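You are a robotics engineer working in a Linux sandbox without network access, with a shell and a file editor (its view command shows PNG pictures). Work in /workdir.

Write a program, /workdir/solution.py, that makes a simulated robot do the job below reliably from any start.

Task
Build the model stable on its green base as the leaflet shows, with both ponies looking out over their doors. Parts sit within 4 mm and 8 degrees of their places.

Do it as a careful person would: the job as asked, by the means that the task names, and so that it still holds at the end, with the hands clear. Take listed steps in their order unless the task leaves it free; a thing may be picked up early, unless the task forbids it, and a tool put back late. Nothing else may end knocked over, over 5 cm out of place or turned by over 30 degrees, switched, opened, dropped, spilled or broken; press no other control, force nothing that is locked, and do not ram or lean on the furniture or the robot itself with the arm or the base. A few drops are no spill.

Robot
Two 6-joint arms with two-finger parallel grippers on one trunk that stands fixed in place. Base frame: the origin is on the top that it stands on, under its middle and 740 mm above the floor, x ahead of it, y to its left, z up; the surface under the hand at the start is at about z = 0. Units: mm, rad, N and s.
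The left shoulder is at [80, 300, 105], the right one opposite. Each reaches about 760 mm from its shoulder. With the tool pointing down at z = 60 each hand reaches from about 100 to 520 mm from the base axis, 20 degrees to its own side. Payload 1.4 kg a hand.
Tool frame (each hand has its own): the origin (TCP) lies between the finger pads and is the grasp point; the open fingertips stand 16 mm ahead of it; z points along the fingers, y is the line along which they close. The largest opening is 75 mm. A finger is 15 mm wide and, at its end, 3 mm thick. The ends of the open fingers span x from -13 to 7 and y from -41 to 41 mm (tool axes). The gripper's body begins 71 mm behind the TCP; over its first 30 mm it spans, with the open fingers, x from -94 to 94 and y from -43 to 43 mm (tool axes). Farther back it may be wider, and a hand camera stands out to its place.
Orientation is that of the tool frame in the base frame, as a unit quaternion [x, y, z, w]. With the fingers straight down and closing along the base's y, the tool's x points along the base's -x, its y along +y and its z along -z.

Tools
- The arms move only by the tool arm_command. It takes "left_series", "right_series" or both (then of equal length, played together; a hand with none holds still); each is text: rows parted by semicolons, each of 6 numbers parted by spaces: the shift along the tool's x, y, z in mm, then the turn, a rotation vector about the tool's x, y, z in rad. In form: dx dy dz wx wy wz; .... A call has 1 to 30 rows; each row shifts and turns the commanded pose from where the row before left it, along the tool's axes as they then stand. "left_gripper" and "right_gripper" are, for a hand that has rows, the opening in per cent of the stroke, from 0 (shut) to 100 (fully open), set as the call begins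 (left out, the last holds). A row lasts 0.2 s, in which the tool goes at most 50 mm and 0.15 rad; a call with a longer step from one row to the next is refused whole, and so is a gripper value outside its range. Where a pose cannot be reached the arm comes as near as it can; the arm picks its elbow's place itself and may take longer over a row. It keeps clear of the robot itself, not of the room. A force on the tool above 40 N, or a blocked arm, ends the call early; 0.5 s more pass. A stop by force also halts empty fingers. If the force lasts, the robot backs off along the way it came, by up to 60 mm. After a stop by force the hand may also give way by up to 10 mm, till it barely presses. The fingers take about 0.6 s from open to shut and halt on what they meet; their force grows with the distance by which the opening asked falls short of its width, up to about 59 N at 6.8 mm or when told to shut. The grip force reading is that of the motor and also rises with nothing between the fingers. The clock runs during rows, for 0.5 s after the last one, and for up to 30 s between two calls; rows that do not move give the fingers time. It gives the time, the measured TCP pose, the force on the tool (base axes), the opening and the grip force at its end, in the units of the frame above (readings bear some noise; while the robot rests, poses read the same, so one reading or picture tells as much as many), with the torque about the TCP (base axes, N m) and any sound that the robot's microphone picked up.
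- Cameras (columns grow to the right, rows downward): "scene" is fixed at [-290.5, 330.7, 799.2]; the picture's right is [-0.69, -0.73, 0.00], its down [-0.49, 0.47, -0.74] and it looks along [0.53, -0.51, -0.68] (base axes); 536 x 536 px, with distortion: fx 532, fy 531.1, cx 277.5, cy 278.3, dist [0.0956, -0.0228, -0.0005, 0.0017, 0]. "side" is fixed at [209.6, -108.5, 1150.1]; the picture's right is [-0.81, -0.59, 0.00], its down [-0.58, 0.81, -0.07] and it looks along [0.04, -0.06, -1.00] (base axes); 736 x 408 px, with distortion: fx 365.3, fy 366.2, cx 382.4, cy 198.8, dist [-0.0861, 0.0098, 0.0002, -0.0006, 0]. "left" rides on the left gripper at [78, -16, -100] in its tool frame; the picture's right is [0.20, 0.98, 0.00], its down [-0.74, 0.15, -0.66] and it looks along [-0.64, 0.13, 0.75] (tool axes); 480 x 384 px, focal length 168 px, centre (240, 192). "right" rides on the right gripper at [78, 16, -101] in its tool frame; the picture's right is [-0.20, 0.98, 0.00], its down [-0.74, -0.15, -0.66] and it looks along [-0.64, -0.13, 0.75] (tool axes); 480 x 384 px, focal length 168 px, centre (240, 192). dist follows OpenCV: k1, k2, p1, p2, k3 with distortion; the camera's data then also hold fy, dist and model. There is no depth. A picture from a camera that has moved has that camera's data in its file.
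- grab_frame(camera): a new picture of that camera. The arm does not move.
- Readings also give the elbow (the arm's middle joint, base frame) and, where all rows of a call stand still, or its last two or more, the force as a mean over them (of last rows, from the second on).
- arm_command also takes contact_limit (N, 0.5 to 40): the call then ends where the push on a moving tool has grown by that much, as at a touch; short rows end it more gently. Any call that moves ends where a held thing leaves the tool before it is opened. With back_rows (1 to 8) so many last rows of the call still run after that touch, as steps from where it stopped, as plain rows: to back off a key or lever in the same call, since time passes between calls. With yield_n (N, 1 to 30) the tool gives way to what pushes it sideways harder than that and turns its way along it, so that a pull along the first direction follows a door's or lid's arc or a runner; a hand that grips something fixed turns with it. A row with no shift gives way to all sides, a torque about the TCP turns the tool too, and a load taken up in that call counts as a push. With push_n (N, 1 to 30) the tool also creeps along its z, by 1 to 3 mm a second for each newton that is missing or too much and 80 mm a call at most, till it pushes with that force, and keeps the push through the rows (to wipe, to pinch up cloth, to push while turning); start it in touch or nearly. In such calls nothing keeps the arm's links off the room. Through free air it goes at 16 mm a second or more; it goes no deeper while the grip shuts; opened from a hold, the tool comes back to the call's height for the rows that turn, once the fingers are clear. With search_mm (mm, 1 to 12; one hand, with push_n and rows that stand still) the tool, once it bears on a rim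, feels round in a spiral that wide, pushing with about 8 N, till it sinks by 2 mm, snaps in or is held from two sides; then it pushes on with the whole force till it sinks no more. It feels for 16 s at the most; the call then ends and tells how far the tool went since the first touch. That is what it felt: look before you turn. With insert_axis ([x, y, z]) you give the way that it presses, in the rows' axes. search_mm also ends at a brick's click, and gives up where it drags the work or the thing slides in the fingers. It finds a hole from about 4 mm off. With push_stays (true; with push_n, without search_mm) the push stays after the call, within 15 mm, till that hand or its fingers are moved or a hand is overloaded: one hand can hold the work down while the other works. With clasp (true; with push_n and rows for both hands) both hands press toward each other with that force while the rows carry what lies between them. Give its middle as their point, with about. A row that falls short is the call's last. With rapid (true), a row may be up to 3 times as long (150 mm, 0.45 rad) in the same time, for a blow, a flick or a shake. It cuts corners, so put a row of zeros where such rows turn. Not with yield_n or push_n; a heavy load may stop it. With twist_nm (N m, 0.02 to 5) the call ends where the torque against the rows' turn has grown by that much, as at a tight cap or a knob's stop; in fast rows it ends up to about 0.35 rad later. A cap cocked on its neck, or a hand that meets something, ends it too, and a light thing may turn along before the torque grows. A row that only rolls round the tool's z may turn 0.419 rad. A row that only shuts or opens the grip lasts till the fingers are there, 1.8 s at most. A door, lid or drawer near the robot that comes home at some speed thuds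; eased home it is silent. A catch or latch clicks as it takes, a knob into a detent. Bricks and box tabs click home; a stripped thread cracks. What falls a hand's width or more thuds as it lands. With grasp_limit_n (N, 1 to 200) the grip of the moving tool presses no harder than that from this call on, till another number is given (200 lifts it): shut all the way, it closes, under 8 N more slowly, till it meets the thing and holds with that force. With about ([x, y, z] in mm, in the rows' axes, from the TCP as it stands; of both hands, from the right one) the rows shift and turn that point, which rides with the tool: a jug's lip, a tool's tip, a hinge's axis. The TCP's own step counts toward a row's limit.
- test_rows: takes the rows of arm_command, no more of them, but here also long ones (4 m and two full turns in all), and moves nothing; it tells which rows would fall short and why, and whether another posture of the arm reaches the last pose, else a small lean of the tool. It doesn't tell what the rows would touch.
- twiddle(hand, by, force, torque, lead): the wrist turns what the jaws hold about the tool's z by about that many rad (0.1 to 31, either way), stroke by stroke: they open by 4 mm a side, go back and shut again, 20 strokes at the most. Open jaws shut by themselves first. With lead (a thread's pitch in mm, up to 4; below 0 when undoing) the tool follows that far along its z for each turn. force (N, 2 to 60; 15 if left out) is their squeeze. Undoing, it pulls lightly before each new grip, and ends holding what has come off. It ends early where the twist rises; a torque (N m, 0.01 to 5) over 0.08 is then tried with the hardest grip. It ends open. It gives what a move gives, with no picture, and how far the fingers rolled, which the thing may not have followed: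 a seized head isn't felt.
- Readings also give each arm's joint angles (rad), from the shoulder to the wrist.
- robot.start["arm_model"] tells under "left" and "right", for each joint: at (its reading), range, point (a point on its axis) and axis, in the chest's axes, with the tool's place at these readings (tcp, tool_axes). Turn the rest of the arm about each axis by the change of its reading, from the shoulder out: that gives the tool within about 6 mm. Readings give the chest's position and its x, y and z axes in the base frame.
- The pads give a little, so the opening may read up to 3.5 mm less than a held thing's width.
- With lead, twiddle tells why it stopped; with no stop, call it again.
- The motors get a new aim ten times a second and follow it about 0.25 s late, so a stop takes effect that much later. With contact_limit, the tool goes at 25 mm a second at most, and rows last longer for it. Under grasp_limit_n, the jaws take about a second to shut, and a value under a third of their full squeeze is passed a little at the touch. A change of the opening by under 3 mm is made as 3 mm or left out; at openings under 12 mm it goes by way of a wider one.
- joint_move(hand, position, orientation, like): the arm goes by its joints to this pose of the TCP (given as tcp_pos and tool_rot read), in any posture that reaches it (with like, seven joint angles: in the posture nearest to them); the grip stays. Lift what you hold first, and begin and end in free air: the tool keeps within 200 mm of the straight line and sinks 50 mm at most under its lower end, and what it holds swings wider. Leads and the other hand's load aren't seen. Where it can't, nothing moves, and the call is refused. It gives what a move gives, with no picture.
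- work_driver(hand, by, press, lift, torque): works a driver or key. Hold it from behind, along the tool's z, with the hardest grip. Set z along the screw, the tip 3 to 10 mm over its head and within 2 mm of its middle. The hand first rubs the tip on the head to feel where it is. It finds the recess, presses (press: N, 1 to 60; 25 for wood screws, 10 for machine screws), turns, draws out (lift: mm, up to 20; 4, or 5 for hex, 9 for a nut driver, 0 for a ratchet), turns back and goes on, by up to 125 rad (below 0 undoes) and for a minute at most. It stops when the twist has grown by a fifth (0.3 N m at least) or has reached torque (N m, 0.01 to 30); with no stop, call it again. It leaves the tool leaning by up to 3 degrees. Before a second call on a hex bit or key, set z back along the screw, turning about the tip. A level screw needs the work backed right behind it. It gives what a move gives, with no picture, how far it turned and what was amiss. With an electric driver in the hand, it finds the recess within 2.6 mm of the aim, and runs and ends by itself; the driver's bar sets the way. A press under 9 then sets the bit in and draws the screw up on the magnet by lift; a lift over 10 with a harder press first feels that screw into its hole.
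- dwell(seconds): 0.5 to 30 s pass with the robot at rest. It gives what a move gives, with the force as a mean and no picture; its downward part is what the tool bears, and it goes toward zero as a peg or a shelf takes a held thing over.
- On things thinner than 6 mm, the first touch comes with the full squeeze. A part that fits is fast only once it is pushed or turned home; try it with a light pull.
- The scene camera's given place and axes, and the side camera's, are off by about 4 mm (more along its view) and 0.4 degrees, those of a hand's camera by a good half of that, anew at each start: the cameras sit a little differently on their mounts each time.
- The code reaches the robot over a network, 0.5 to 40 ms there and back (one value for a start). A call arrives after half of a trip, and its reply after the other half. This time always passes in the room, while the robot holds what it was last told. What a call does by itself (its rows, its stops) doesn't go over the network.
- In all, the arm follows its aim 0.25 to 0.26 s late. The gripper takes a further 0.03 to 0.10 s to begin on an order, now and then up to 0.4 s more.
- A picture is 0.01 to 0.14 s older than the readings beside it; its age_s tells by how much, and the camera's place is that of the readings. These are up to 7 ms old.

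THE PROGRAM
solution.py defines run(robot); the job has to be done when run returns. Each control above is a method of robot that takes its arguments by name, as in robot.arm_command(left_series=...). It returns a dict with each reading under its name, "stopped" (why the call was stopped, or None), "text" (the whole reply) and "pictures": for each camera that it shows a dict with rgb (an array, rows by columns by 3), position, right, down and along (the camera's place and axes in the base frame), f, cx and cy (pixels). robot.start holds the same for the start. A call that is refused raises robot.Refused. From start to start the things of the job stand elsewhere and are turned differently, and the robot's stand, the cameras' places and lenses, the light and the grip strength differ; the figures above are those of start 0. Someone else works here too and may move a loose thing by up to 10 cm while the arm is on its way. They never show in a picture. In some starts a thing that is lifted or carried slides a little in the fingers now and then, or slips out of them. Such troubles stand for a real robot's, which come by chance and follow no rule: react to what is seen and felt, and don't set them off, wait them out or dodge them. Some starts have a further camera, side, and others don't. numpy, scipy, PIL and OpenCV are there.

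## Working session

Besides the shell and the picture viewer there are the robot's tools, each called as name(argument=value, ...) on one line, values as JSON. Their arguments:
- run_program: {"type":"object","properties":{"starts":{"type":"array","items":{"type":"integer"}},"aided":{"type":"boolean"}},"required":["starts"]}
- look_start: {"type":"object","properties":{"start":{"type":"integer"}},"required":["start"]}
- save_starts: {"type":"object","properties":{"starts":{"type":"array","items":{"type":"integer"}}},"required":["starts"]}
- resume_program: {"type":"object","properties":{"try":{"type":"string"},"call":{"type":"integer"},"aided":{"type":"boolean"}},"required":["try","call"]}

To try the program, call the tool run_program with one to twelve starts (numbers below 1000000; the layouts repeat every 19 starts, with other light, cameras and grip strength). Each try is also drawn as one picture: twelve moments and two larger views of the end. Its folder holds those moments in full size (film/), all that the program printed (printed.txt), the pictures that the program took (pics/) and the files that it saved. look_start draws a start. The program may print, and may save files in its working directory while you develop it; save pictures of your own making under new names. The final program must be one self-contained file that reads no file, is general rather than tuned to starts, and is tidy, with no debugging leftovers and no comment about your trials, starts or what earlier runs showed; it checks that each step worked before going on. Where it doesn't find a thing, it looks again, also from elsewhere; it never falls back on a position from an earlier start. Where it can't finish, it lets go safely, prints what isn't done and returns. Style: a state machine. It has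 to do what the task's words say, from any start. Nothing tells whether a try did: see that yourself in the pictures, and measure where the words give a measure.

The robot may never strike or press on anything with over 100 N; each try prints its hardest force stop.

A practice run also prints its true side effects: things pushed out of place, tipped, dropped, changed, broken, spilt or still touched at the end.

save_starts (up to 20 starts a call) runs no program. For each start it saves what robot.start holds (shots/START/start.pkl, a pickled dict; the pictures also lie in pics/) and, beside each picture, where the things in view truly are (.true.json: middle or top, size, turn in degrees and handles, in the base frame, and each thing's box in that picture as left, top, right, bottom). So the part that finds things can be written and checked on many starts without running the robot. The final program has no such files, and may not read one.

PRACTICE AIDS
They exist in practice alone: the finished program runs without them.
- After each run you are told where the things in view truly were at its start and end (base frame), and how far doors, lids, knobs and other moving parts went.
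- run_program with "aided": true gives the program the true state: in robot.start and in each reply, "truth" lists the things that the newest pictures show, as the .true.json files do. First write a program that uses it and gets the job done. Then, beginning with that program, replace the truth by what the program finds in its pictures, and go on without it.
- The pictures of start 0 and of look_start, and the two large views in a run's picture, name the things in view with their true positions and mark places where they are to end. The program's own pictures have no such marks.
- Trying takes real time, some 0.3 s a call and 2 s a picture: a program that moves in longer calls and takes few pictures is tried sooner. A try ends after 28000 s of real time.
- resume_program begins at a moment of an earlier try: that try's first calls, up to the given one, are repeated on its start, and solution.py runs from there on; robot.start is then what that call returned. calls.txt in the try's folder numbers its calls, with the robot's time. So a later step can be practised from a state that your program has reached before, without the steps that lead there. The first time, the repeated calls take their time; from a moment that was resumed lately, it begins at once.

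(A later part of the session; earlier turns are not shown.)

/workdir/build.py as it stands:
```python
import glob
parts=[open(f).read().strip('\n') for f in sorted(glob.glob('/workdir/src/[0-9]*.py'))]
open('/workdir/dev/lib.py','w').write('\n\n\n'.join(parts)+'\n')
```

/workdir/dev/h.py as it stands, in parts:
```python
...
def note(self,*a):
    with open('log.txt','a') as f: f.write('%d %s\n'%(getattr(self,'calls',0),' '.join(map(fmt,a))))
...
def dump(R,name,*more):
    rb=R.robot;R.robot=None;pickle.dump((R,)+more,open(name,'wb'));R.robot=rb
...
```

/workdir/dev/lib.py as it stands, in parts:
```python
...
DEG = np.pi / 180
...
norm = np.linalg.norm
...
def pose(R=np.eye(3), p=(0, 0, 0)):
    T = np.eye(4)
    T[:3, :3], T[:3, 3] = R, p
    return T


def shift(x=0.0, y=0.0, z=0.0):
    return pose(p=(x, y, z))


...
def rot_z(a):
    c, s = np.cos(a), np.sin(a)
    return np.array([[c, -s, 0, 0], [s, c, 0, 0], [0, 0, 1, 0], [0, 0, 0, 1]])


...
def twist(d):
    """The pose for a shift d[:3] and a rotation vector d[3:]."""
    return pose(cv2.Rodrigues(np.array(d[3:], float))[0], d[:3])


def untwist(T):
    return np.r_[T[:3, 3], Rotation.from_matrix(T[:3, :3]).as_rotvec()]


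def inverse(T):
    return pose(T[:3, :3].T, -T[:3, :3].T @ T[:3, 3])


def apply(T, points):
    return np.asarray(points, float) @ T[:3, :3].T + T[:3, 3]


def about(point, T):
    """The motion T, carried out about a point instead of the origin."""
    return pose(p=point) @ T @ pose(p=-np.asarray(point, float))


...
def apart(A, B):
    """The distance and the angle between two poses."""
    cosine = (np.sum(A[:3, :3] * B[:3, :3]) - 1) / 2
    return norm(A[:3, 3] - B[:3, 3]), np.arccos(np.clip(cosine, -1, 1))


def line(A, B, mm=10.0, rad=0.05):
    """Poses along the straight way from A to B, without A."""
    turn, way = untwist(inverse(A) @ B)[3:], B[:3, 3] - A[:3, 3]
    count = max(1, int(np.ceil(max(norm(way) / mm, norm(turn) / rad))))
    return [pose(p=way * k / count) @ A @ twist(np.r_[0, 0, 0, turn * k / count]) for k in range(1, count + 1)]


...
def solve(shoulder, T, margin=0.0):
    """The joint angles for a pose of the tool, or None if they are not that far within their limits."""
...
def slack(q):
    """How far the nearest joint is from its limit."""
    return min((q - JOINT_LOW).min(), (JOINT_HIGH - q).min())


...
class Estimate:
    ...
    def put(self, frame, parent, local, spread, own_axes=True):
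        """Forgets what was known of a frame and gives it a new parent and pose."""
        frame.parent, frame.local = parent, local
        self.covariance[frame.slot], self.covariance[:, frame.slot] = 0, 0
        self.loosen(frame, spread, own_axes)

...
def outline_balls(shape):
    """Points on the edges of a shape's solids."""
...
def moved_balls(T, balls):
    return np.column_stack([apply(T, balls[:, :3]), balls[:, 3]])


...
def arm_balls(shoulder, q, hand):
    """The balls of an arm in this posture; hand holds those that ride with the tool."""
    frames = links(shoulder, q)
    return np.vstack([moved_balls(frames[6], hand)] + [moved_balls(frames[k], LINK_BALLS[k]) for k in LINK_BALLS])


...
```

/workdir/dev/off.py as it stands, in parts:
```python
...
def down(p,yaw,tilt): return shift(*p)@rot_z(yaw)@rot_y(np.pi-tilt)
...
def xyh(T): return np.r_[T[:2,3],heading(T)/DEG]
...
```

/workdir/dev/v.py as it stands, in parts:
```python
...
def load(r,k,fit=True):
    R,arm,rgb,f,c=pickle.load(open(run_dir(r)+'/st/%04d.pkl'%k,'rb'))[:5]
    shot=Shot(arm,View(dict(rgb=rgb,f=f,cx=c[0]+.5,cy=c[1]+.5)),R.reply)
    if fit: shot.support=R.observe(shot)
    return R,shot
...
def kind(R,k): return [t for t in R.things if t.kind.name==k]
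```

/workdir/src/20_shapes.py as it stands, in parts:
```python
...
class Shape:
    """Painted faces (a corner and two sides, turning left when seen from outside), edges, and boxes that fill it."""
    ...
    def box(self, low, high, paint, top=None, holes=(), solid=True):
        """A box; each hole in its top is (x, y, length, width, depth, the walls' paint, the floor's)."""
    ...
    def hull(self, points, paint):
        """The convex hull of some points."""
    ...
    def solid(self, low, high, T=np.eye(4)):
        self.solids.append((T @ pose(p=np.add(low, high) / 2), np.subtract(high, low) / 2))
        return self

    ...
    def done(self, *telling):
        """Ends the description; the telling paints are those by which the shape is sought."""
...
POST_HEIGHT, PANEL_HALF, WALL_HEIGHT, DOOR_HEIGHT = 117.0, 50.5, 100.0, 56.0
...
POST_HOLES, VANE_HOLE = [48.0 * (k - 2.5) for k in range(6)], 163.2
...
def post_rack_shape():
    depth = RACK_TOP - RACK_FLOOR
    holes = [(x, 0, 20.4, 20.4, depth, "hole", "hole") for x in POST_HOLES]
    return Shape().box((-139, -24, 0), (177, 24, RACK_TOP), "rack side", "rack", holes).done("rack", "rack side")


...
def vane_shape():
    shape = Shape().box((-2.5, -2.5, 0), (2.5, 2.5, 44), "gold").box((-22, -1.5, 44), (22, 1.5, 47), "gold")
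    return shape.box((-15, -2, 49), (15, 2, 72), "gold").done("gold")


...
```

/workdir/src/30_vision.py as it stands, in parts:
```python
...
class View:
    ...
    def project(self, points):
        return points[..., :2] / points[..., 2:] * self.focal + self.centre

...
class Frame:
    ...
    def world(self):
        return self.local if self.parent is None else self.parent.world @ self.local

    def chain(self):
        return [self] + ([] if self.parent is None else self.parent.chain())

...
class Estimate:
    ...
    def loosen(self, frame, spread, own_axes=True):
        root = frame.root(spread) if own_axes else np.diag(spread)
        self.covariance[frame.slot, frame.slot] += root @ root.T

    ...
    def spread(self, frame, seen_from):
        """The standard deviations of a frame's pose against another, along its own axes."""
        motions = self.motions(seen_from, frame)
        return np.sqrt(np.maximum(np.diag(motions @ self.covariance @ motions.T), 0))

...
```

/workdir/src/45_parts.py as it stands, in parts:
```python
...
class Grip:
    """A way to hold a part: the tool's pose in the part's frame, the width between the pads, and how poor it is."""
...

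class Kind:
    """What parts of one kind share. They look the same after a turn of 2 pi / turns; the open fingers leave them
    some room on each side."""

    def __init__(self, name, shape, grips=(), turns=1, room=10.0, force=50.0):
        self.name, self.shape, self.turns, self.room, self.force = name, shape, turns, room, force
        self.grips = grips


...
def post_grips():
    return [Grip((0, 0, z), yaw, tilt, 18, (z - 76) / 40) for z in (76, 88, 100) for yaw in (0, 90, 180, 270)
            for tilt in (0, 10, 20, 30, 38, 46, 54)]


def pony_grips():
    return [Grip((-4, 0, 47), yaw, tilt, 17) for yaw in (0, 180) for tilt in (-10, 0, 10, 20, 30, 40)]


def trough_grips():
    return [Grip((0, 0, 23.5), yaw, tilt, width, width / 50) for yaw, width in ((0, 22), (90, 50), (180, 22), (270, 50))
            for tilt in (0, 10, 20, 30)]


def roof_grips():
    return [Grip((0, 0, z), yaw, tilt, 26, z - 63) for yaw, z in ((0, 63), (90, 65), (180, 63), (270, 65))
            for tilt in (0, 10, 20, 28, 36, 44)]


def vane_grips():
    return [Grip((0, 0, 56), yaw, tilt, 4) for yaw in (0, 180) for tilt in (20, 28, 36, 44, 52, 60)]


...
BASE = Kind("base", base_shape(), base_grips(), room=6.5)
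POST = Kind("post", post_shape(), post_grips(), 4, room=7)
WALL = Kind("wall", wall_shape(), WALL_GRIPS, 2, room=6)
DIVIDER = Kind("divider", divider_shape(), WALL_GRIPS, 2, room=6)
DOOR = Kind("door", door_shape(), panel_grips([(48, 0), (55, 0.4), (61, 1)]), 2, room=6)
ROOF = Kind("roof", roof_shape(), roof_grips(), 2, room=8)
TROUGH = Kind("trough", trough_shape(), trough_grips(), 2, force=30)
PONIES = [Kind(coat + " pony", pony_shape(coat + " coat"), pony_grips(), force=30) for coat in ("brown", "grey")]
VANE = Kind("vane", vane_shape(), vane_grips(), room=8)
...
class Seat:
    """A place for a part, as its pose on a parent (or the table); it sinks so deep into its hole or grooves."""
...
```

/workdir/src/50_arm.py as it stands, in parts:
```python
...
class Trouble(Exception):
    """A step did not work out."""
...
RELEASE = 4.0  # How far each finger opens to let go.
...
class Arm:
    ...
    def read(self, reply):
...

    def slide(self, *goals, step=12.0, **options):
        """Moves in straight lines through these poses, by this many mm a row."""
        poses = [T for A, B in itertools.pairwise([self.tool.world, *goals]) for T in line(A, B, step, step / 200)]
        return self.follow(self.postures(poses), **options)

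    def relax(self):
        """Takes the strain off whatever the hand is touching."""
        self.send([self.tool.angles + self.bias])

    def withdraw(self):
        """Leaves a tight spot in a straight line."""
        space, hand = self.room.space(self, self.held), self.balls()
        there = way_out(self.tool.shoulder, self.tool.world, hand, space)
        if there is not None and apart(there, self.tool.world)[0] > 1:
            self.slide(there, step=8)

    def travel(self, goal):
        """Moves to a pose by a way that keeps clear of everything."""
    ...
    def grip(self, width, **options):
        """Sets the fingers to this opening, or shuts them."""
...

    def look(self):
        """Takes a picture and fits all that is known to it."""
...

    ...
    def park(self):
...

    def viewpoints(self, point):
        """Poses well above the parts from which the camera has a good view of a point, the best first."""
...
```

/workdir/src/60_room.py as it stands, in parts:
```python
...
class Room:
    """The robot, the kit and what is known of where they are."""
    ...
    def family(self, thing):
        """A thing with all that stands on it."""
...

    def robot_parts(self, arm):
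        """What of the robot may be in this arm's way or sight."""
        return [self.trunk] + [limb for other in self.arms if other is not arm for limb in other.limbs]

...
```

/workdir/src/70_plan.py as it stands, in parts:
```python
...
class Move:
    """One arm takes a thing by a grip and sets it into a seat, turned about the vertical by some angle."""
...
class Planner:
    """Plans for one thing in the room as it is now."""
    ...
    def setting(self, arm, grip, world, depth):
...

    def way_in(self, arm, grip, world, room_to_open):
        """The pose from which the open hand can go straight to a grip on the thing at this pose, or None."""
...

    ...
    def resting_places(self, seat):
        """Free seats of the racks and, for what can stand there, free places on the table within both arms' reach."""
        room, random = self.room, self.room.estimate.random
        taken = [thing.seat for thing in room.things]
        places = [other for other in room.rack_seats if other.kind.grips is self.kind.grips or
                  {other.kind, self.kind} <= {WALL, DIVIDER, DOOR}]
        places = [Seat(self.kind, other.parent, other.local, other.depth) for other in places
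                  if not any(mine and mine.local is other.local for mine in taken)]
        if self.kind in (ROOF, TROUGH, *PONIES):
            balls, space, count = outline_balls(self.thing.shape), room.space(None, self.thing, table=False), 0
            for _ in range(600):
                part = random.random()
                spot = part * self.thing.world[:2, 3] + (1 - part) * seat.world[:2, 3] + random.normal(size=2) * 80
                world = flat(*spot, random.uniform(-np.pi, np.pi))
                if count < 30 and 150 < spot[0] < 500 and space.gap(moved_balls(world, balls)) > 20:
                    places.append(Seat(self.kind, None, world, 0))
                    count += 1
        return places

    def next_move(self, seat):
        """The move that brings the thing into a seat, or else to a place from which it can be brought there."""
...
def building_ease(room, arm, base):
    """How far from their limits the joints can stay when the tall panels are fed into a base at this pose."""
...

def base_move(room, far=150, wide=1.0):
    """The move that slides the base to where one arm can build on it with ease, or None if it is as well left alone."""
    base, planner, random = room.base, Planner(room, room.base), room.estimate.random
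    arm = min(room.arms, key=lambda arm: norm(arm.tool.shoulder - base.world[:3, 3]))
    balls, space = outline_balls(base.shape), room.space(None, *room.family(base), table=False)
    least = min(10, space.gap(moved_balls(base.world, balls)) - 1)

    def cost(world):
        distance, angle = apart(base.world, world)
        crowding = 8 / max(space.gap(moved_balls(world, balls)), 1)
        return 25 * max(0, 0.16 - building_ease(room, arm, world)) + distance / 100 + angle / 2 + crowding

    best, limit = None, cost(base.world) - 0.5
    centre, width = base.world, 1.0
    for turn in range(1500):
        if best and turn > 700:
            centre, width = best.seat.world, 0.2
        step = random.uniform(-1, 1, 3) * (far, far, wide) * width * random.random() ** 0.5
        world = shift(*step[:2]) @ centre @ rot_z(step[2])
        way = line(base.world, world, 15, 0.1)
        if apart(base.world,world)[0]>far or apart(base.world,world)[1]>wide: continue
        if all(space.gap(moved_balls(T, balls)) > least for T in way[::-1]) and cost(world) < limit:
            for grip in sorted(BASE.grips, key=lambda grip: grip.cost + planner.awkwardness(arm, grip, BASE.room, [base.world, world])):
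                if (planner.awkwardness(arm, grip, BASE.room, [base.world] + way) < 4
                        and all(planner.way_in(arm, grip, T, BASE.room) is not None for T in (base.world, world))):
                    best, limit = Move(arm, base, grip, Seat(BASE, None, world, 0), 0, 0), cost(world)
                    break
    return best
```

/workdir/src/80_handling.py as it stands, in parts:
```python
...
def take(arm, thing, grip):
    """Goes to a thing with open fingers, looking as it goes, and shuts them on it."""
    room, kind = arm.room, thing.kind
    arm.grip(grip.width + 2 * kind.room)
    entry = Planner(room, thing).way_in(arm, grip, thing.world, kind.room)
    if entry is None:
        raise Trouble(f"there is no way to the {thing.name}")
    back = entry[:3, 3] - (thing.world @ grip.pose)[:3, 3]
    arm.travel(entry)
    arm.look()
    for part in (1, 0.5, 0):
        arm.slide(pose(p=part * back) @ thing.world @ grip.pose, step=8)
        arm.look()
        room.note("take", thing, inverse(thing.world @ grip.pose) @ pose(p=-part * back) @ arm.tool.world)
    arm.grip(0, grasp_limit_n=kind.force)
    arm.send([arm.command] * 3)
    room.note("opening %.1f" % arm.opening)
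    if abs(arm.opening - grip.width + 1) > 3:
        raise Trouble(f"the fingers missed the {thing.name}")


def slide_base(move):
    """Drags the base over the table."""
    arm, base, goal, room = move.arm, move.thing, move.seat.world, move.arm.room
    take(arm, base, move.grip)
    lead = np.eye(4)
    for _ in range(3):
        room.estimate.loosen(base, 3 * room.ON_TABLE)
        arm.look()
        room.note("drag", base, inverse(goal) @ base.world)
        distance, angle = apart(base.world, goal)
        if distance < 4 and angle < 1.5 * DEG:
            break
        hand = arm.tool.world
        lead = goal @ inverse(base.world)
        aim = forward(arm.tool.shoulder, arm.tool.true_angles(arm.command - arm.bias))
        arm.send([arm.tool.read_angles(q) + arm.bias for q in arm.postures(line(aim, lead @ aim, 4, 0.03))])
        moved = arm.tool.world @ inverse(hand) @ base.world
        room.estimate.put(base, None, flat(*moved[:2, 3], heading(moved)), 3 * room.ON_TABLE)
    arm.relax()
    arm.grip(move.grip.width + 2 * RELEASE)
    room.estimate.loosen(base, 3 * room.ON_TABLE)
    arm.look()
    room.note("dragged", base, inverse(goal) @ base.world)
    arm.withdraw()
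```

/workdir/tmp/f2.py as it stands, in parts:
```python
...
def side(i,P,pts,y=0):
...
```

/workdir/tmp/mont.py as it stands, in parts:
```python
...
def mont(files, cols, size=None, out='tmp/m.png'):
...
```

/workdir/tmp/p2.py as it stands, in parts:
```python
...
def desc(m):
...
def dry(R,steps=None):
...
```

View /workdir/tmp/m.png

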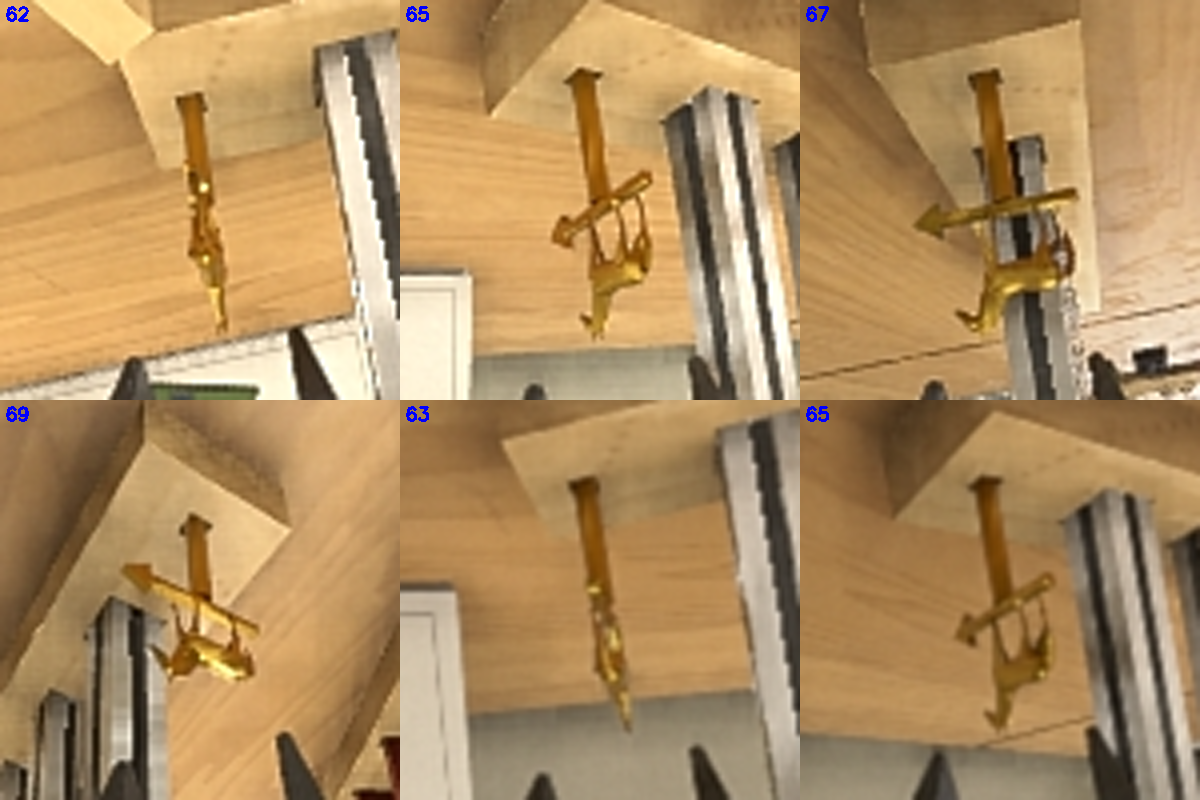

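```bash
cd /workdir; cat >> dev/v.py <<'E'
def rectify(shot,T,x0,x1,z0,z1,sc=6,grid=10,label=''):
    """picture on the x-z plane of T"""
    X,Z=np.meshgrid(np.arange(x0,x1,1/sc),np.arange(z1,z0,-1/sc))
    uv=shot.view.project(apply(inverse(shot.arm.camera.world)@T,np.dstack([X,0*X,Z]))).astype('f4')
    im=cv2.remap(shot.view.rgb[...,::-1].astype('u1'),uv,None,cv2.INTER_CUBIC).copy()
    for x in range(int(np.ceil(x0/grid))*grid,x1,grid):
        for z in range(int(np.ceil(z0/grid))*grid,z1,grid): cv2.drawMarker(im,(int((x-x0)*sc),int((z1-z)*sc)),(255,0,0),0,5)
        cv2.putText(im,str(x),(int((x-x0)*sc)-8,im.shape[0]-3),0,.35,(255,0,0))
    for z in range(int(np.ceil(z0/grid))*grid,z1,grid): cv2.putText(im,str(z),(0,int((z1-z)*sc)+3),0,.35,(255,0,0))
    cv2.putText(im,str(label),(25,15),0,.5,(0,0,255),1);return im
E
cat > tmp/t.py <<'E'
from v import *
ims=[]
for r,ks in (('016_start7',(65,67,69)),('016_start9',(65,))):
  for k in ks:
    R,s=load(r,k);v=kind(R,'vane')[0];print(v.local,v.seat.local)
    ims.append(rectify(s,v.parent.world@v.seat.local,-30,30,5,90,label=k))
R,s=load('016_start7',62);v=kind(R,'vane')[0]
mont(ims,4)
E
./r tmp/t.py | head -3
```

```text
[[  0.   -1.   -0.  163. ]
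 [  1.    0.   -0.   -0.3]
 [  0.   -0.    1.    5. ]
```

View /workdir/tmp/m.png

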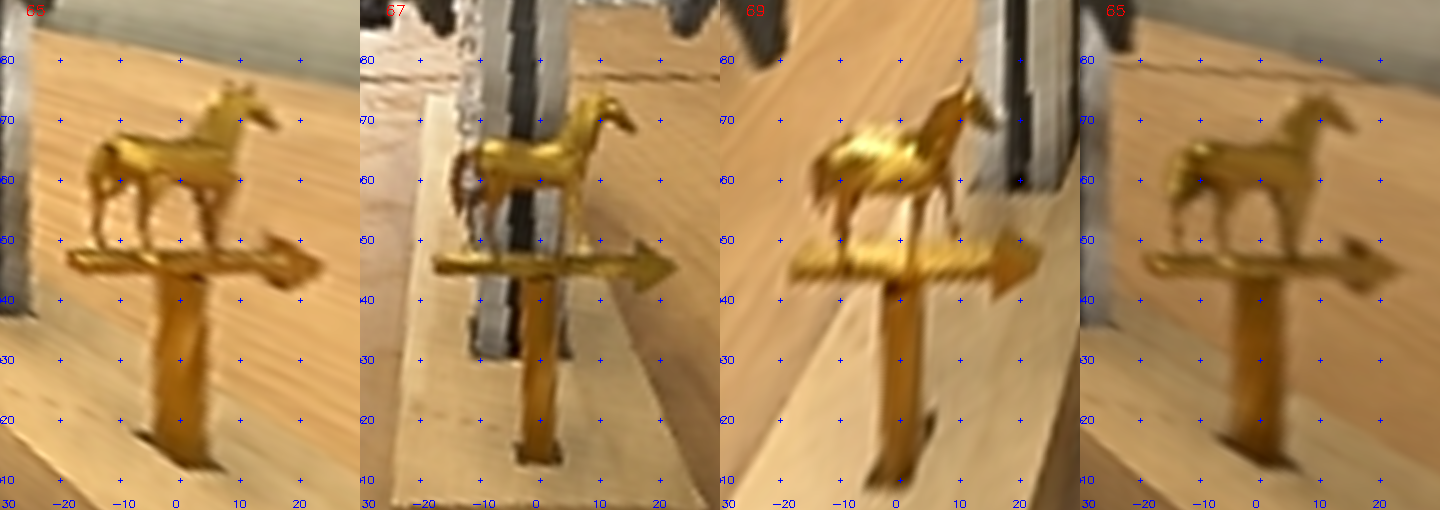

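```bash
cd /workdir; python - <<'E'
s=open('src/20_shapes.py').read()
s=s.replace('''    shape = Shape().box((-2.5, -2.5, 0), (2.5, 2.5, 44), "gold").box((-22, -1.5, 44), (22, 1.5, 47), "gold")
    return shape.box((-15, -2, 49), (15, 2, 72), "gold").done("gold")
''','''    """A round stem under an arrow that points along x, with a horse on it."""
    ring = np.array([(np.cos(a), np.sin(a)) for a in np.arange(12) * np.pi / 6])
    shape = Shape().hull([(x, y, z) for x, y in 3 * ring for z in (0, 44.5)], "gold")
    shape.hull([(x, y, 46 + z) for y, z in 1.7 * ring[::2] for x in (-18, 15.5)], "gold")
    shape.hull([(15.5, y, 46 + z) for y, z in 4.5 * ring[::2]] + [(23, 0, 46)], "gold")
    shape.box((-15, -3, 49), (9, 3, 67), "unknown", solid=False).box((4, -1.5, 67), (16, 1.5, 75), "unknown", solid=False)
    return shape.solid((-3, -3, 0), (3, 3, 44)).solid((-18, -3, 44), (16, 3, 75)).solid((15, -4, 42), (23, 4, 50)).done("gold")
''')
s=s.replace('''    holes = [(x, 0, 20.4, 20.4, depth, "hole", "hole") for x in POST_HOLES]
''','''    holes = [(x, 0, 20.4, 20.4, depth, "hole", "hole") for x in POST_HOLES] + [(VANE_HOLE, 0, 7.4, 7.4, depth, "hole", "hole")]
''')
open('src/20_shapes.py','w').write(s)

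s=open('src/45_parts.py').read()
s=s.replace('''    return [Grip((0, 0, 56), yaw, tilt, 4) for yaw in (0, 180) for tilt in (20, 28, 36, 44, 52, 60)]''',
'''    return [Grip((0, 0, 48), yaw, tilt, 6, outward=-3) for yaw in (0, 180) for tilt in (20, 28, 36, 44, 52, 60)]''')
s=s.replace('''class Kind:
    """What parts of one kind share. They look the same after a turn of 2 pi / turns; the open fingers leave them
    some room on each side."""

    def __init__(self, name, shape, grips=(), turns=1, room=10.0, force=50.0):
        self.name, self.shape, self.turns, self.room, self.force = name, shape, turns, room, force
        self.grips = grips
''','''class Kind:
    """What parts of one kind share. They look the same after a turn of 2 pi / turns; the open fingers leave them
    some room on each side. The foot is half the length and width of what goes into a seat."""

    def __init__(self, name, shape, grips=(), foot=(0, 0), turns=1, room=10.0, force=50.0):
        self.name, self.shape, self.grips, self.foot = name, shape, grips, np.array(foot, float)
        self.turns, self.room, self.force = turns, room, force
''')
s=s.replace('''post_grips(), 4, room=7)''','''post_grips(), (9, 9), 4, room=7)''')
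s=s.replace('''WALL_GRIPS, 2, room=6)''','''WALL_GRIPS, (PANEL_HALF, 0), 2, room=6)''')
s=s.replace('''(61, 1)]), 2, room=6)''','''(61, 1)]), (PANEL_HALF, 0), 2, room=6)''')
s=s.replace('''roof_grips(), 2, room=8)''','''roof_grips(), (120, 65), 2, room=8)''')
s=s.replace('''trough_grips(), 2, force=30)''','''trough_grips(), (25, 11), 2, force=30)''')
s=s.replace('''pony_grips(), force=30)''','''pony_grips(), (29, 14), force=30)''')
open('src/45_parts.py','w').write(s)

s=open('src/50_arm.py').read()
s=s.replace('''    def slide(self, *goals, step=12.0, **options):
        """Moves in straight lines through these poses, by this many mm a row."""
        poses = [T for A, B in itertools.pairwise([self.tool.world, *goals]) for T in line(A, B, step, step / 200)]
''','''    def slide(self, *goals, step=12.0, start=None, **options):
        """Moves in straight lines through these poses, by this many mm a row; from start, to keep up a push."""
        corners = [self.tool.world if start is None else start, *goals]
        poses = [T for A, B in itertools.pairwise(corners) for T in line(A, B, step, step / 200)]
''')
open('src/50_arm.py','w').write(s)

s=open('src/70_plan.py').read()
s=s[:s.index('def base_move')]+'''def base_move(room):
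    """The move that slides the base to where one arm can build on it with ease, or None if it is as well left alone."""
    base, planner, random = room.base, Planner(room, room.base), room.estimate.random
    arm = room.nearest_arm(base)
    balls, space = outline_balls(base.shape), room.space(None, *room.family(base), table=False)
    least = min(10, space.gap(moved_balls(base.world, balls)) - 1)

    def cost(world):
        distance, angle = apart(base.world, world)
        crowding = 12 / max(space.gap(moved_balls(world, balls)), 1)
        return 25 * max(0, 0.2 - building_ease(room, arm, world)) + distance / 150 + angle / 3 + crowding

    best, limit = None, cost(base.world) - 0.3
    for turn in range(1500):
        centre, width = (best.seat.world, 0.2) if best and turn > 700 else (base.world, 1.0)
        step = random.uniform(-1, 1, 3) * (150, 150, 1) * width * random.random() ** 0.5
        world = shift(*step[:2]) @ centre @ rot_z(step[2])
        way = line(base.world, world, 15, 0.1)
        if all(space.gap(moved_balls(T, balls)) > least for T in way[::-1]) and cost(world) < limit:
            grips = [grip for grip in BASE.grips if planner.awkwardness(arm, grip, BASE.room, [base.world] + way) < 4
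                     and all(planner.way_in(arm, grip, T, BASE.room) is not None for T in (base.world, world))]
            if grips:
                best = Move(arm, base, min(grips, key=lambda grip: grip.cost), Seat(BASE, None, world, 0), 0, 0)
                limit = cost(world)
    return best
'''
open('src/70_plan.py','w').write(s)
s=open('src/60_room.py').read()
s=s.replace('''    def robot_parts(self, arm):''','''    def nearest_arm(self, frame):
        return min(self.arms, key=lambda arm: norm(arm.tool.shoulder - frame.world[:3, 3]))

    def robot_parts(self, arm):''')
open('src/60_room.py','w').write(s)

s=open('src/80_handling.py').read()
s=s.replace('''    arm.grip(0, grasp_limit_n=kind.force)
''','''    offset = untwist(inverse(arm.tool.world) @ thing.world @ grip.pose) * (1, 0, 1, 0, 1, 0)
    arm.grip(0, grasp_limit_n=kind.force)
''').replace('''        raise Trouble(f"the fingers missed the {thing.name}")
''','''        raise Trouble(f"the fingers missed the {thing.name}")
    return twist(offset) @ inverse(grip.pose)


def pick_up(arm, thing, grip):
    """Takes a thing and draws it out of its seat."""
    room, depth = arm.room, thing.seat.depth if thing.seat else 0
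    out = pose(p=(depth + 10) * (thing.seat or thing).world[:3, 2])
    in_hand = take(arm, thing, grip)
    room.estimate.put(thing, arm.tool, in_hand, (1, 0.4, 1, 0.015, 0.02, 0.015), own_axes=False)
    arm.held, arm.held_width, thing.seat = thing, grip.width, None
    arm.slide(out @ arm.tool.world, step=5, free=False)
    support = arm.look()
    room.note("in hand", thing, thing.local @ grip.pose, support[thing], "opening %.1f" % arm.opening)


def let_go(arm, seat, turn):
    """Opens the fingers, which leaves the thing in a seat."""
    room, thing = arm.room, arm.held
    arm.relax()
    arm.grip(arm.held_width + 2 * RELEASE)
    arm.held, thing.seat = None, seat
    room.estimate.put(thing, seat.parent, seat.local @ rot_z(turn), (1, 1, 1, 0.02, 0.02, 0.02))
    support = arm.look()
    room.note("released", thing, inverse(seat.world @ rot_z(turn)) @ thing.world, support[thing])
    arm.withdraw()
    support = arm.look()
    room.note("left", thing, inverse(seat.world @ rot_z(turn)) @ thing.world, support[thing])
    room.estimate.put(thing, seat.parent, seat.local @ rot_z(turn), (0.3, 0.3, 0.1, 0.003, 0.003, 0.01))


class Insertion:
    """Sets the held thing into a hole. It is tipped so that one corner dips in first, that corner is pushed into
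    the hole's corner, and there the thing is righted while it goes down."""
    INSET, PUSH, DIP, HOVER = 4.5, 3.5, 2.4, 6.0

    def __init__(self, arm, seat, turn):
        self.arm, self.room, self.thing, self.seat, self.turn = arm, arm.room, arm.held, seat, turn
        foot = self.thing.kind.foot
        self.tips = np.where(foot > 0, np.minimum(np.arctan(4.6 / (2 * foot - 3)), 13 * DEG), 0)
        options = [np.array(signs) * (foot > 0) for signs in itertools.product((1, -1), repeat=2)]
        self.signs = min(options, key=self.awkwardness)

    def awkwardness(self, signs):
        self.signs, arm = signs, self.arm
        T = self.hand(self.INSET, -self.DIP)
        q = solve(arm.tool.shoulder, T, 0.03)
        if q is None or solve(arm.tool.shoulder, self.hand(self.INSET, self.HOVER + 10), 0.03) is None:
            return np.inf
        gap = self.room.space(arm, self.thing).gap(arm_balls(arm.tool.shoulder, q, arm.balls(loaded=False)))
        return 0.12 / slack(q) + 6 / max(gap, 0.1) + 0.3 * self.rim[:3, :2] @ signs @ T[:3, 0]

    @property
    def rim(self):
        """The thing's pose when its foot is level with the rim."""
        return self.seat.world @ rot_z(self.turn) @ shift(z=self.seat.depth)

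    @property
    def corner(self):
        return np.r_[self.signs * self.thing.kind.foot, 0]

    def hand(self, inset, height, tipped=1.0):
        """The tool's pose with the low corner that far inside its place and that high over the rim."""
        about_y, about_x = tipped * self.tips * self.signs * (1, -1)
        tip = about(self.corner, twist((0, 0, 0, about_x, about_y, 0)))
        return self.rim @ shift(*(-inset * self.signs), height) @ tip @ inverse(self.thing.local)

    def measure(self, label):
        """Looks how far the low corner is inside its place, along x and y, and how high."""
        support = self.arm.look()
        relative = inverse(self.rim) @ self.thing.world
        miss = (apply(relative, self.corner) - self.corner) * np.r_[np.where(self.signs == 0, 1, -self.signs), 1]
        self.room.note(label, miss, untwist(relative)[3:] / DEG, support[self.thing], self.room.estimate.spread(self.thing, self.seat.parent)[:3])
        return miss

    def run(self):
        arm, depth = self.arm, self.seat.depth
        self.room.note("signs", self.signs)
        arm.travel(self.hand(self.INSET, self.HOVER + 14))
        self.measure("above")
        arm.slide(self.hand(self.INSET, self.HOVER), step=5)
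        self.measure("hover")
        dipped = self.hand(self.INSET, -self.DIP)
        arm.slide(dipped, step=3, free=False)
        self.measure("dip")
        pushed = self.hand(-self.PUSH, -self.DIP - 0.5)
        arm.slide(pushed, step=2, free=False)
        self.measure("push")
        arm.slide(self.hand(-self.PUSH, -min(depth, 5), 0.3), self.hand(-2, -min(depth, 6.5) - 0.5, 0),
                  self.hand(-1, -depth - 1, 0), step=3, start=pushed, free=False)
        self.measure("home")
''')
open('src/80_handling.py','w').write(s)
open('src/90_job.py','w').write('''# ---------------------------------------------------------------- the job

class Job:
    """The state machine. Each state is a method that does one step and returns the next state, or None at the end."""

    def __init__(self, robot):
        self.room = Room(robot)
        self.goal = self.move = None

    def run(self, state):
        while state:
            state = state()

    def survey(self):
        survey(self.room)
        return self.arrange

    def arrange(self):
        room = self.room
        self.inspect(room.base)
        move = base_move(room)
        if move:
            slide_base(move)
        return self.choose

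    def use(self, arm):
        for other in self.room.arms:
            if other is not arm:
                other.park()
        return arm

    def inspect(self, thing, arm=None):
        room = self.room
        arm = self.use(arm or room.nearest_arm(thing))
        arm.travel(next(arm.viewpoints(apply(thing.world, thing.shape.corners.mean(0)))))
        room.estimate.loosen(thing.chain()[-1], 3 * room.ON_TABLE)
        support = arm.look()
        room.note("inspect", thing, support[thing])

    def choose(self):
        room = self.room
        shoulder, taken = room.nearest_arm(room.base).tool.shoulder, [thing.seat for thing in room.things]
        free = next((free for step in room.steps if (free := [seat for seat in step if seat not in taken])), None)
        if free is None:
            return self.finish
        self.goal = max(free, key=lambda seat: norm(seat.world[:3, 3] - shoulder))
        spare = [thing for thing in room.things if thing.kind is self.goal.kind and thing.parent is not room.base]
        thing = min(spare, key=lambda thing: norm(thing.world[:3, 3] - shoulder))
        self.inspect(thing)
        self.move = move = Planner(room, thing).next_move(self.goal)
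        room.note("=====", thing, self.goal.local[:2, 3], move.arm.side, move.seat is self.goal, inverse(move.grip.pose), move.cost)
        return self.pick

    def pick(self):
        pick_up(self.use(self.move.arm), self.move.thing, self.move.grip)
        return self.place

    def place(self):
        move = self.move
        Insertion(move.arm, move.seat, move.turn).run()
        let_go(move.arm, move.seat, move.turn)
        return self.choose

    def finish(self):
        self.use(None)


def run(robot):
    job = Job(robot)
    job.run(job.survey)
''')
E
cat >> dev/h.py <<'E'
def drive(robot,resume=None,until=None):
    """runs the job with a checkpoint before each state; resume=(run dir, call)"""
    if resume:
        R,job,name=pickle.load(open('/workdir/runs/%s/ck%d.pkl'%resume,'rb'));R.robot=robot;state=getattr(job,name)
    else: job=Job(robot);state=job.survey
    def hook(state):
        R=job.room;dump(R,'ck%d.pkl'%getattr(R,'calls',0),job,state.__name__)
        if until and until(job,state.__name__): raise SystemExit
    job.hook=hook
    try:
        while state:
            del job.hook;hook(state);job.hook=None
            state=job.step(state) if hasattr(job,'step') else state()
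    except SystemExit: pass
    except Exception:
        import traceback;job.room.note('CRASH',traceback.format_exc()[-700:])
    return job
def placed(job): return sum(t.parent is job.room.base for t in job.room.things)
E
python build.py
cat > solution.py <<'E'
import sys; sys.path.insert(0,'/workdir/dev')
from h import *
def run(robot):
    job=drive(robot,until=lambda j,s:s=='choose' and placed(j)>=9)
    job.finish()
E
cat > tmp/p3.py <<'E'
from p2 import *
for n in map(int,sys.argv[1].split(',')):
    R=room(n);t0=time.time();m=base_move(R)
    if m: R.base.local=m.seat.world
    print(n,'|'.join(x for x in dry(R) if 'FAIL' in x or '(R)' in x or float(x.split()[-1])>7 or 'vane' in x or 'roof' in x),'%.0fs'%(time.time()-t0),flush=True)
E
(./r tmp/p3.py 0,1,2,3,4,5,6,7,8 > tmp/o1.txt 2>&1 &) ; ./r tmp/p3.py 9,10,11,12,13,14,16,17,18 > tmp/o2.txt 2>&1; sleep 20; cat tmp/o1.txt tmp/o2.txt
```

```text
0 roof r t28 z63 u0 1.7|**vane FAIL** 3s
1 post(R) l t20 z76 u0 2.4|wall(R) l t17 z57 u-4 1.5|roof r t36 z65 u0 3.8|**vane FAIL** 7s
2 brown(R) r t10 z47 u4 1.5|roof l t28 z63 u0 1.8|**vane FAIL** 5s
3 post(R) l t20 z76 u0 3.0|wall(R) l t10 z57 u-4 2.0|wall(R) l t10 z57 u-4 1.9|wall(R) l t10 z57 u-4 1.3|roof r t36 z63 u0 1.9|**vane FAIL** 7s
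4 roof r t36 z65 u0 4.1|vane r t44 z48 u-3 2.7 5s
5 roof l t36 z65 u0 4.0|vane l t28 z48 u-3 5.0 5s
6 brown(R) r t10 z47 u-4 1.2|post(R) l t30 z76 u0 2.7|wall(R) l t17 z57 u-4 1.5|roof r t36 z63 u0 2.0|**vane FAIL** 6s
7 wall(R) r t0 z57 u-4 2.4|wall(R) l t17 z57 u-4 2.0|roof r t28 z63 u0 2.1|vane r t44 z48 u-3 2.9 5s
8 roof l t44 z65 u0 4.2|vane l t52 z48 u-3 4.1 5s
9 grey (R) r t10 z47 u-4 1.2|roof r t28 z63 u0 1.7|**vane FAIL** 6s
10 roof r t44 z63 u0 2.7|vane r t44 z48 u-3 3.6 6s
11 grey (R) r t10 z47 u4 1.1|wall(R) l t17 z57 u-4 1.4|roof r t44 z63 u0 2.6|**vane FAIL** 6s
12 brown(R) r t10 z47 u-4 1.4|post(R) l t30 z76 u0 2.7|**door FAIL**|roof r t44 z63 u0 2.9|vane r t36 z48 u-3 2.6 5s
13 brown(R) r t10 z47 u-4 1.3|grey (R) r t0 z47 u-4 1.5|post(R) l t20 z76 u0 2.5|roof r t36 z63 u0 2.0|**vane FAIL** 6s
14 roof(R) r t20 z63 u0 1.5|roof l t28 z63 u0 1.8|**vane FAIL** 5s
16 roof r t28 z63 u0 1.8|**vane FAIL** 5s
17 grey (R) r t20 z47 u4 1.9|roof l t36 z63 u0 2.0|**vane FAIL** 6s
18 grey (R) r t0 z47 u4 1.8|roof l t44 z65 u0 4.3|**vane FAIL** 5s
```

```bash
cd /workdir; python - <<'E'
s=open('src/45_parts.py').read()
s=s.replace("for tilt in (20, 28, 36, 44, 52, 60)]","for tilt in (0, 10, 20, 28, 36, 44, 52)]")
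open('src/45_parts.py','w').write(s)
s=open('src/70_plan.py').read()
s=s.replace('''        if self.kind in (ROOF, TROUGH, *PONIES):
''','''        if self.kind is VANE:
            hole = next(other for other in room.rack_seats if other.kind is VANE)
            places = [Seat(VANE, hole.parent, hole.local @ rot_z(a * DEG), hole.depth) for a in range(0, 360, 15)]
        if self.kind in (ROOF, TROUGH, *PONIES):
''')
open('src/70_plan.py','w').write(s)
E
python build.py; cat > tmp/t.py <<'E'
from p2 import *
R=room(12);m=base_move(R);R.base.local=m.seat.world;print(xyh(R.base.world));print(dry(R,R.steps[:5]))
for seat in R.steps[5]:
  t=[t for t in R.things if t.kind is DOOR][0];P=Planner(R,t);A=R.arms[1];print(seat.world[:3,3]-A.tool.shoulder)
  for g in DOOR.grips:
    c=P.setting(A,g,seat.world,seat.depth)
    if c<99: print(desc(Move(A,t,g,seat,0,c)),P.way_in(A,g,seat.world,4) is not None,end='; ')
E
./r tmp/t.py | cut -c1-900; (./r tmp/p3.py 0,1,2,3,4,5,6,7,8 > tmp/o1.txt 2>&1 &) ; ./r tmp/p3.py 9,10,11,12,13,14,16,17,18 > tmp/o2.txt 2>&1; sleep 10; cat tmp/o1.txt tmp/o2.txt | sed 's/ .*roof//'
```

```text
[ 276.  -256.7  -22.7]
['troug r t10 z23 u0 3.6', 'grey  r t10 z47 u4 1.7', 'brown(R) r t10 z47 u-4 1.4', 'brown r t10 z47 u4 1.2', 'post r t30 z76 u0 2.0', 'post r t20 z76 u0 1.9', 'post r t30 z76 u0 1.9', 'post r t38 z76 u0 2.0', 'post r t46 z76 u0 2.3', 'post(R) l t30 z76 u0 2.7', 'post r t20 z76 u0 1.5', 'divid r t17 z57 u-4 2.6', 'wall r t24 z57 u-4 3.1', 'wall r t17 z57 u-4 2.8', 'wall r t24 z57 u-4 2.8', 'wall r t24 z57 u-4 1.8']
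[153.7  36.9 -89. ]
[255.2  -5.6 -89. ]
door r t17 z61 u-28 2.7 True; 
0 r t28 z63 u0 1.7|**vane FAIL** 3s
1 r t36 z65 u0 3.8|vane(R) r t10 z48 u-3 2.8|vane r t36 z48 u-3 2.6 7s
2 l t28 z63 u0 1.8|vane(R) l t10 z48 u-3 2.2|vane l t36 z48 u-3 2.6 6s
3 r t36 z63 u0 1.9|vane(R) l t20 z48 u-3 2.5|vane r t44 z48 u-3 3.2 7s
4 r t36 z65 u0 4.1|vane r t44 z48 u-3 2.7 4s
5 l t36 z65 u0 4.0|vane l t28 z48 u-3 5.0 5s
6 r t36 z63 u0 2.0|vane(R) l t28 z48 u-3 3.2|vane r t36 z48 u-3 3.4 7s
7 r t28 z63 u0 2.1|vane r t44 z48 u-3 2.9 5s
8 l t44 z65 u0 4.2|vane l t52 z48 u-3 4.1 5s
9 r t28 z63 u0 1.7|**vane FAIL** 6s
10 r t44 z63 u0 2.7|vane r t44 z48 u-3 3.6 6s
11 r t44 z63 u0 2.6|vane(R) l t36 z48 u-3 4.0|vane r t44 z48 u-3 3.5 6s
12 r t44 z63 u0 2.9|vane r t36 z48 u-3 2.6 5s
13 r t36 z63 u0 2.0|vane(R) r t10 z48 u-3 3.2|vane r t36 z48 u-3 2.8 7s
14 l t28 z63 u0 1.8|vane(R) l t0 z48 u-3 2.5|vane l t36 z48 u-3 2.6 6s
16 r t28 z63 u0 1.8|vane(R) r t10 z48 u-3 3.2|vane r t36 z48 u-3 2.8 5s
17 l t36 z63 u0 2.0|vane(R) l t10 z48 u-3 2.2|vane l t36 z48 u-3 2.7 6s
18 l t44 z65 u0 4.3|vane(R) l t10 z48 u-3 1.9|vane l t36 z48 u-3 2.5 5s
```

run_program(starts=[4,2])

```text
start 4: the program ran to its end; ended at 514 s after 349 calls; force stops 0; side effects: none; picture: runs/017_start4/film.png
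truly, at the start (base frame, mm): stable base middle [282.0, -316.0, 8.0], turned 13.0 degrees; grooved post middle [377.0, 129.0, 64.0], turned -91.0 degrees; grooved post middle [376.0, 81.0, 64.0], turned -91.0 degrees; grooved post middle [375.0, 33.0, 64.0], turned -91.0 degrees; grooved post middle [375.0, -15.0, 64.0], turned -91.0 degrees; grooved post middle [374.0, -63.0, 64.0], turned -91.0 degrees; grooved post middle [373.0, -111.0, 64.0], turned -91.0 degrees; red wall middle [176.0, 81.0, 55.0], turned 22.0 degrees; red wall middle [190.0, 45.0, 55.0], turned 22.0 degrees; red wall middle [205.0, 9.0, 55.0], turned 22.0 degrees; red wall middle [220.0, -27.0, 55.0], turned 22.0 degrees; stall divider middle [234.0, -63.0, 55.0], turned 22.0 degrees; green half door middle [249.0, -99.0, 33.0], turned 22.0 degrees; green half door middle [264.0, -135.0, 33.0], turned 22.0 degrees; brown pony middle [128.0, -533.0, 39.0], turned -57.0 degrees; grey pony middle [189.0, -669.0, 39.0], turned -105.0 degrees
truly, at the end (base frame, mm): stable base middle [353.0, -357.0, 8.0], turned 40.0 degrees; grooved post middle [227.0, -316.0, 9.0], turned -166.0 degrees; grooved post middle [228.0, -287.0, 9.0], turned -53.0 degrees; grooved post middle [288.0, -450.0, 63.0], turned 130.0 degrees; grooved post middle [372.0, -380.0, 63.0], turned 130.0 degrees; grooved post middle [386.0, -225.0, 63.0], turned -139.0 degrees; grooved post middle [457.0, -309.0, 63.0], turned -140.0 degrees; red wall middle [176.0, 81.0, 55.0], turned 22.0 degrees; red wall middle [190.0, 45.0, 55.0], turned 22.0 degrees; red wall middle [205.0, 9.0, 55.0], turned 22.0 degrees; red wall middle [220.0, -27.0, 55.0], turned 22.0 degrees; stall divider middle [234.0, -63.0, 55.0],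 turned 22.0 degrees; green half door middle [249.0, -99.0, 33.0], turned 22.0 degrees; green half door middle [264.0, -135.0, 33.0], turned 22.0 degrees; brown pony middle [298.0, -377.0, 51.0], turned -51.0 degrees; grey pony middle [382.0, -307.0, 51.0], turned -50.0 degrees

start 2: the program ran to its end; ended at 212 s after 111 calls; force stops 0; side effects: st pony brown is still touched; picture: runs/017_start2/film.png
truly, at the start (base frame, mm): stable base middle [320.0, 210.0, 8.0], turned -176.0 degrees; grooved post middle [436.0, 710.0, 64.0], turned -94.0 degrees; grooved post middle [433.0, 662.0, 64.0], turned -94.0 degrees; grooved post middle [429.0, 614.0, 64.0], turned -94.0 degrees; grooved post middle [425.0, 566.0, 64.0], turned -94.0 degrees; grooved post middle [422.0, 518.0, 64.0], turned -94.0 degrees; grooved post middle [418.0, 471.0, 64.0], turned -94.0 degrees; red wall middle [212.0, 676.0, 55.0], turned 12.0 degrees; red wall middle [221.0, 638.0, 55.0], turned 12.0 degrees; red wall middle [229.0, 599.0, 55.0], turned 12.0 degrees; red wall middle [237.0, 561.0, 55.0], turned 12.0 degrees; stall divider middle [245.0, 523.0, 55.0], turned 12.0 degrees; green half door middle [253.0, 485.0, 33.0], turned 12.0 degrees; green half door middle [261.0, 447.0, 33.0], turned 12.0 degrees; brown pony middle [119.0, -109.0, 39.0], turned -122.0 degrees; grey pony middle [112.0, 44.0, 39.0], turned 35.0 degrees
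truly, at the end (base frame, mm): stable base middle [309.0, 227.0, 8.0], turned -157.0 degrees; grooved post middle [436.0, 710.0, 64.0], turned -94.0 degrees; grooved post middle [433.0, 662.0, 64.0], turned -94.0 degrees; grooved post middle [429.0, 614.0, 64.0], turned -94.0 degrees; grooved post middle [425.0, 566.0, 64.0], turned -94.0 degrees; grooved post middle [422.0, 518.0, 64.0], turned -94.0 degrees; grooved post middle [418.0, 471.0, 64.0], turned -94.0 degrees; red wall middle [212.0, 676.0, 55.0], turned 12.0 degrees; red wall middle [221.0, 638.0, 55.0], turned 12.0 degrees; red wall middle [229.0, 599.0, 55.0], turned 12.0 degrees; red wall middle [237.0, 561.0, 55.0], turned 12.0 degrees; stall divider middle [245.0, 523.0, 55.0], turned 12.0 degrees; green half door middle [253.0, 485.0, 33.0], turned 12.0 degrees; green half door middle [261.0, 447.0, 33.0], turned 12.0 degrees; brown pony middle [152.0, -466.0, 194.0], turned 120.0 degrees; grey pony middle [112.0, 44.0, 39.0], turned 35.0 degrees
```

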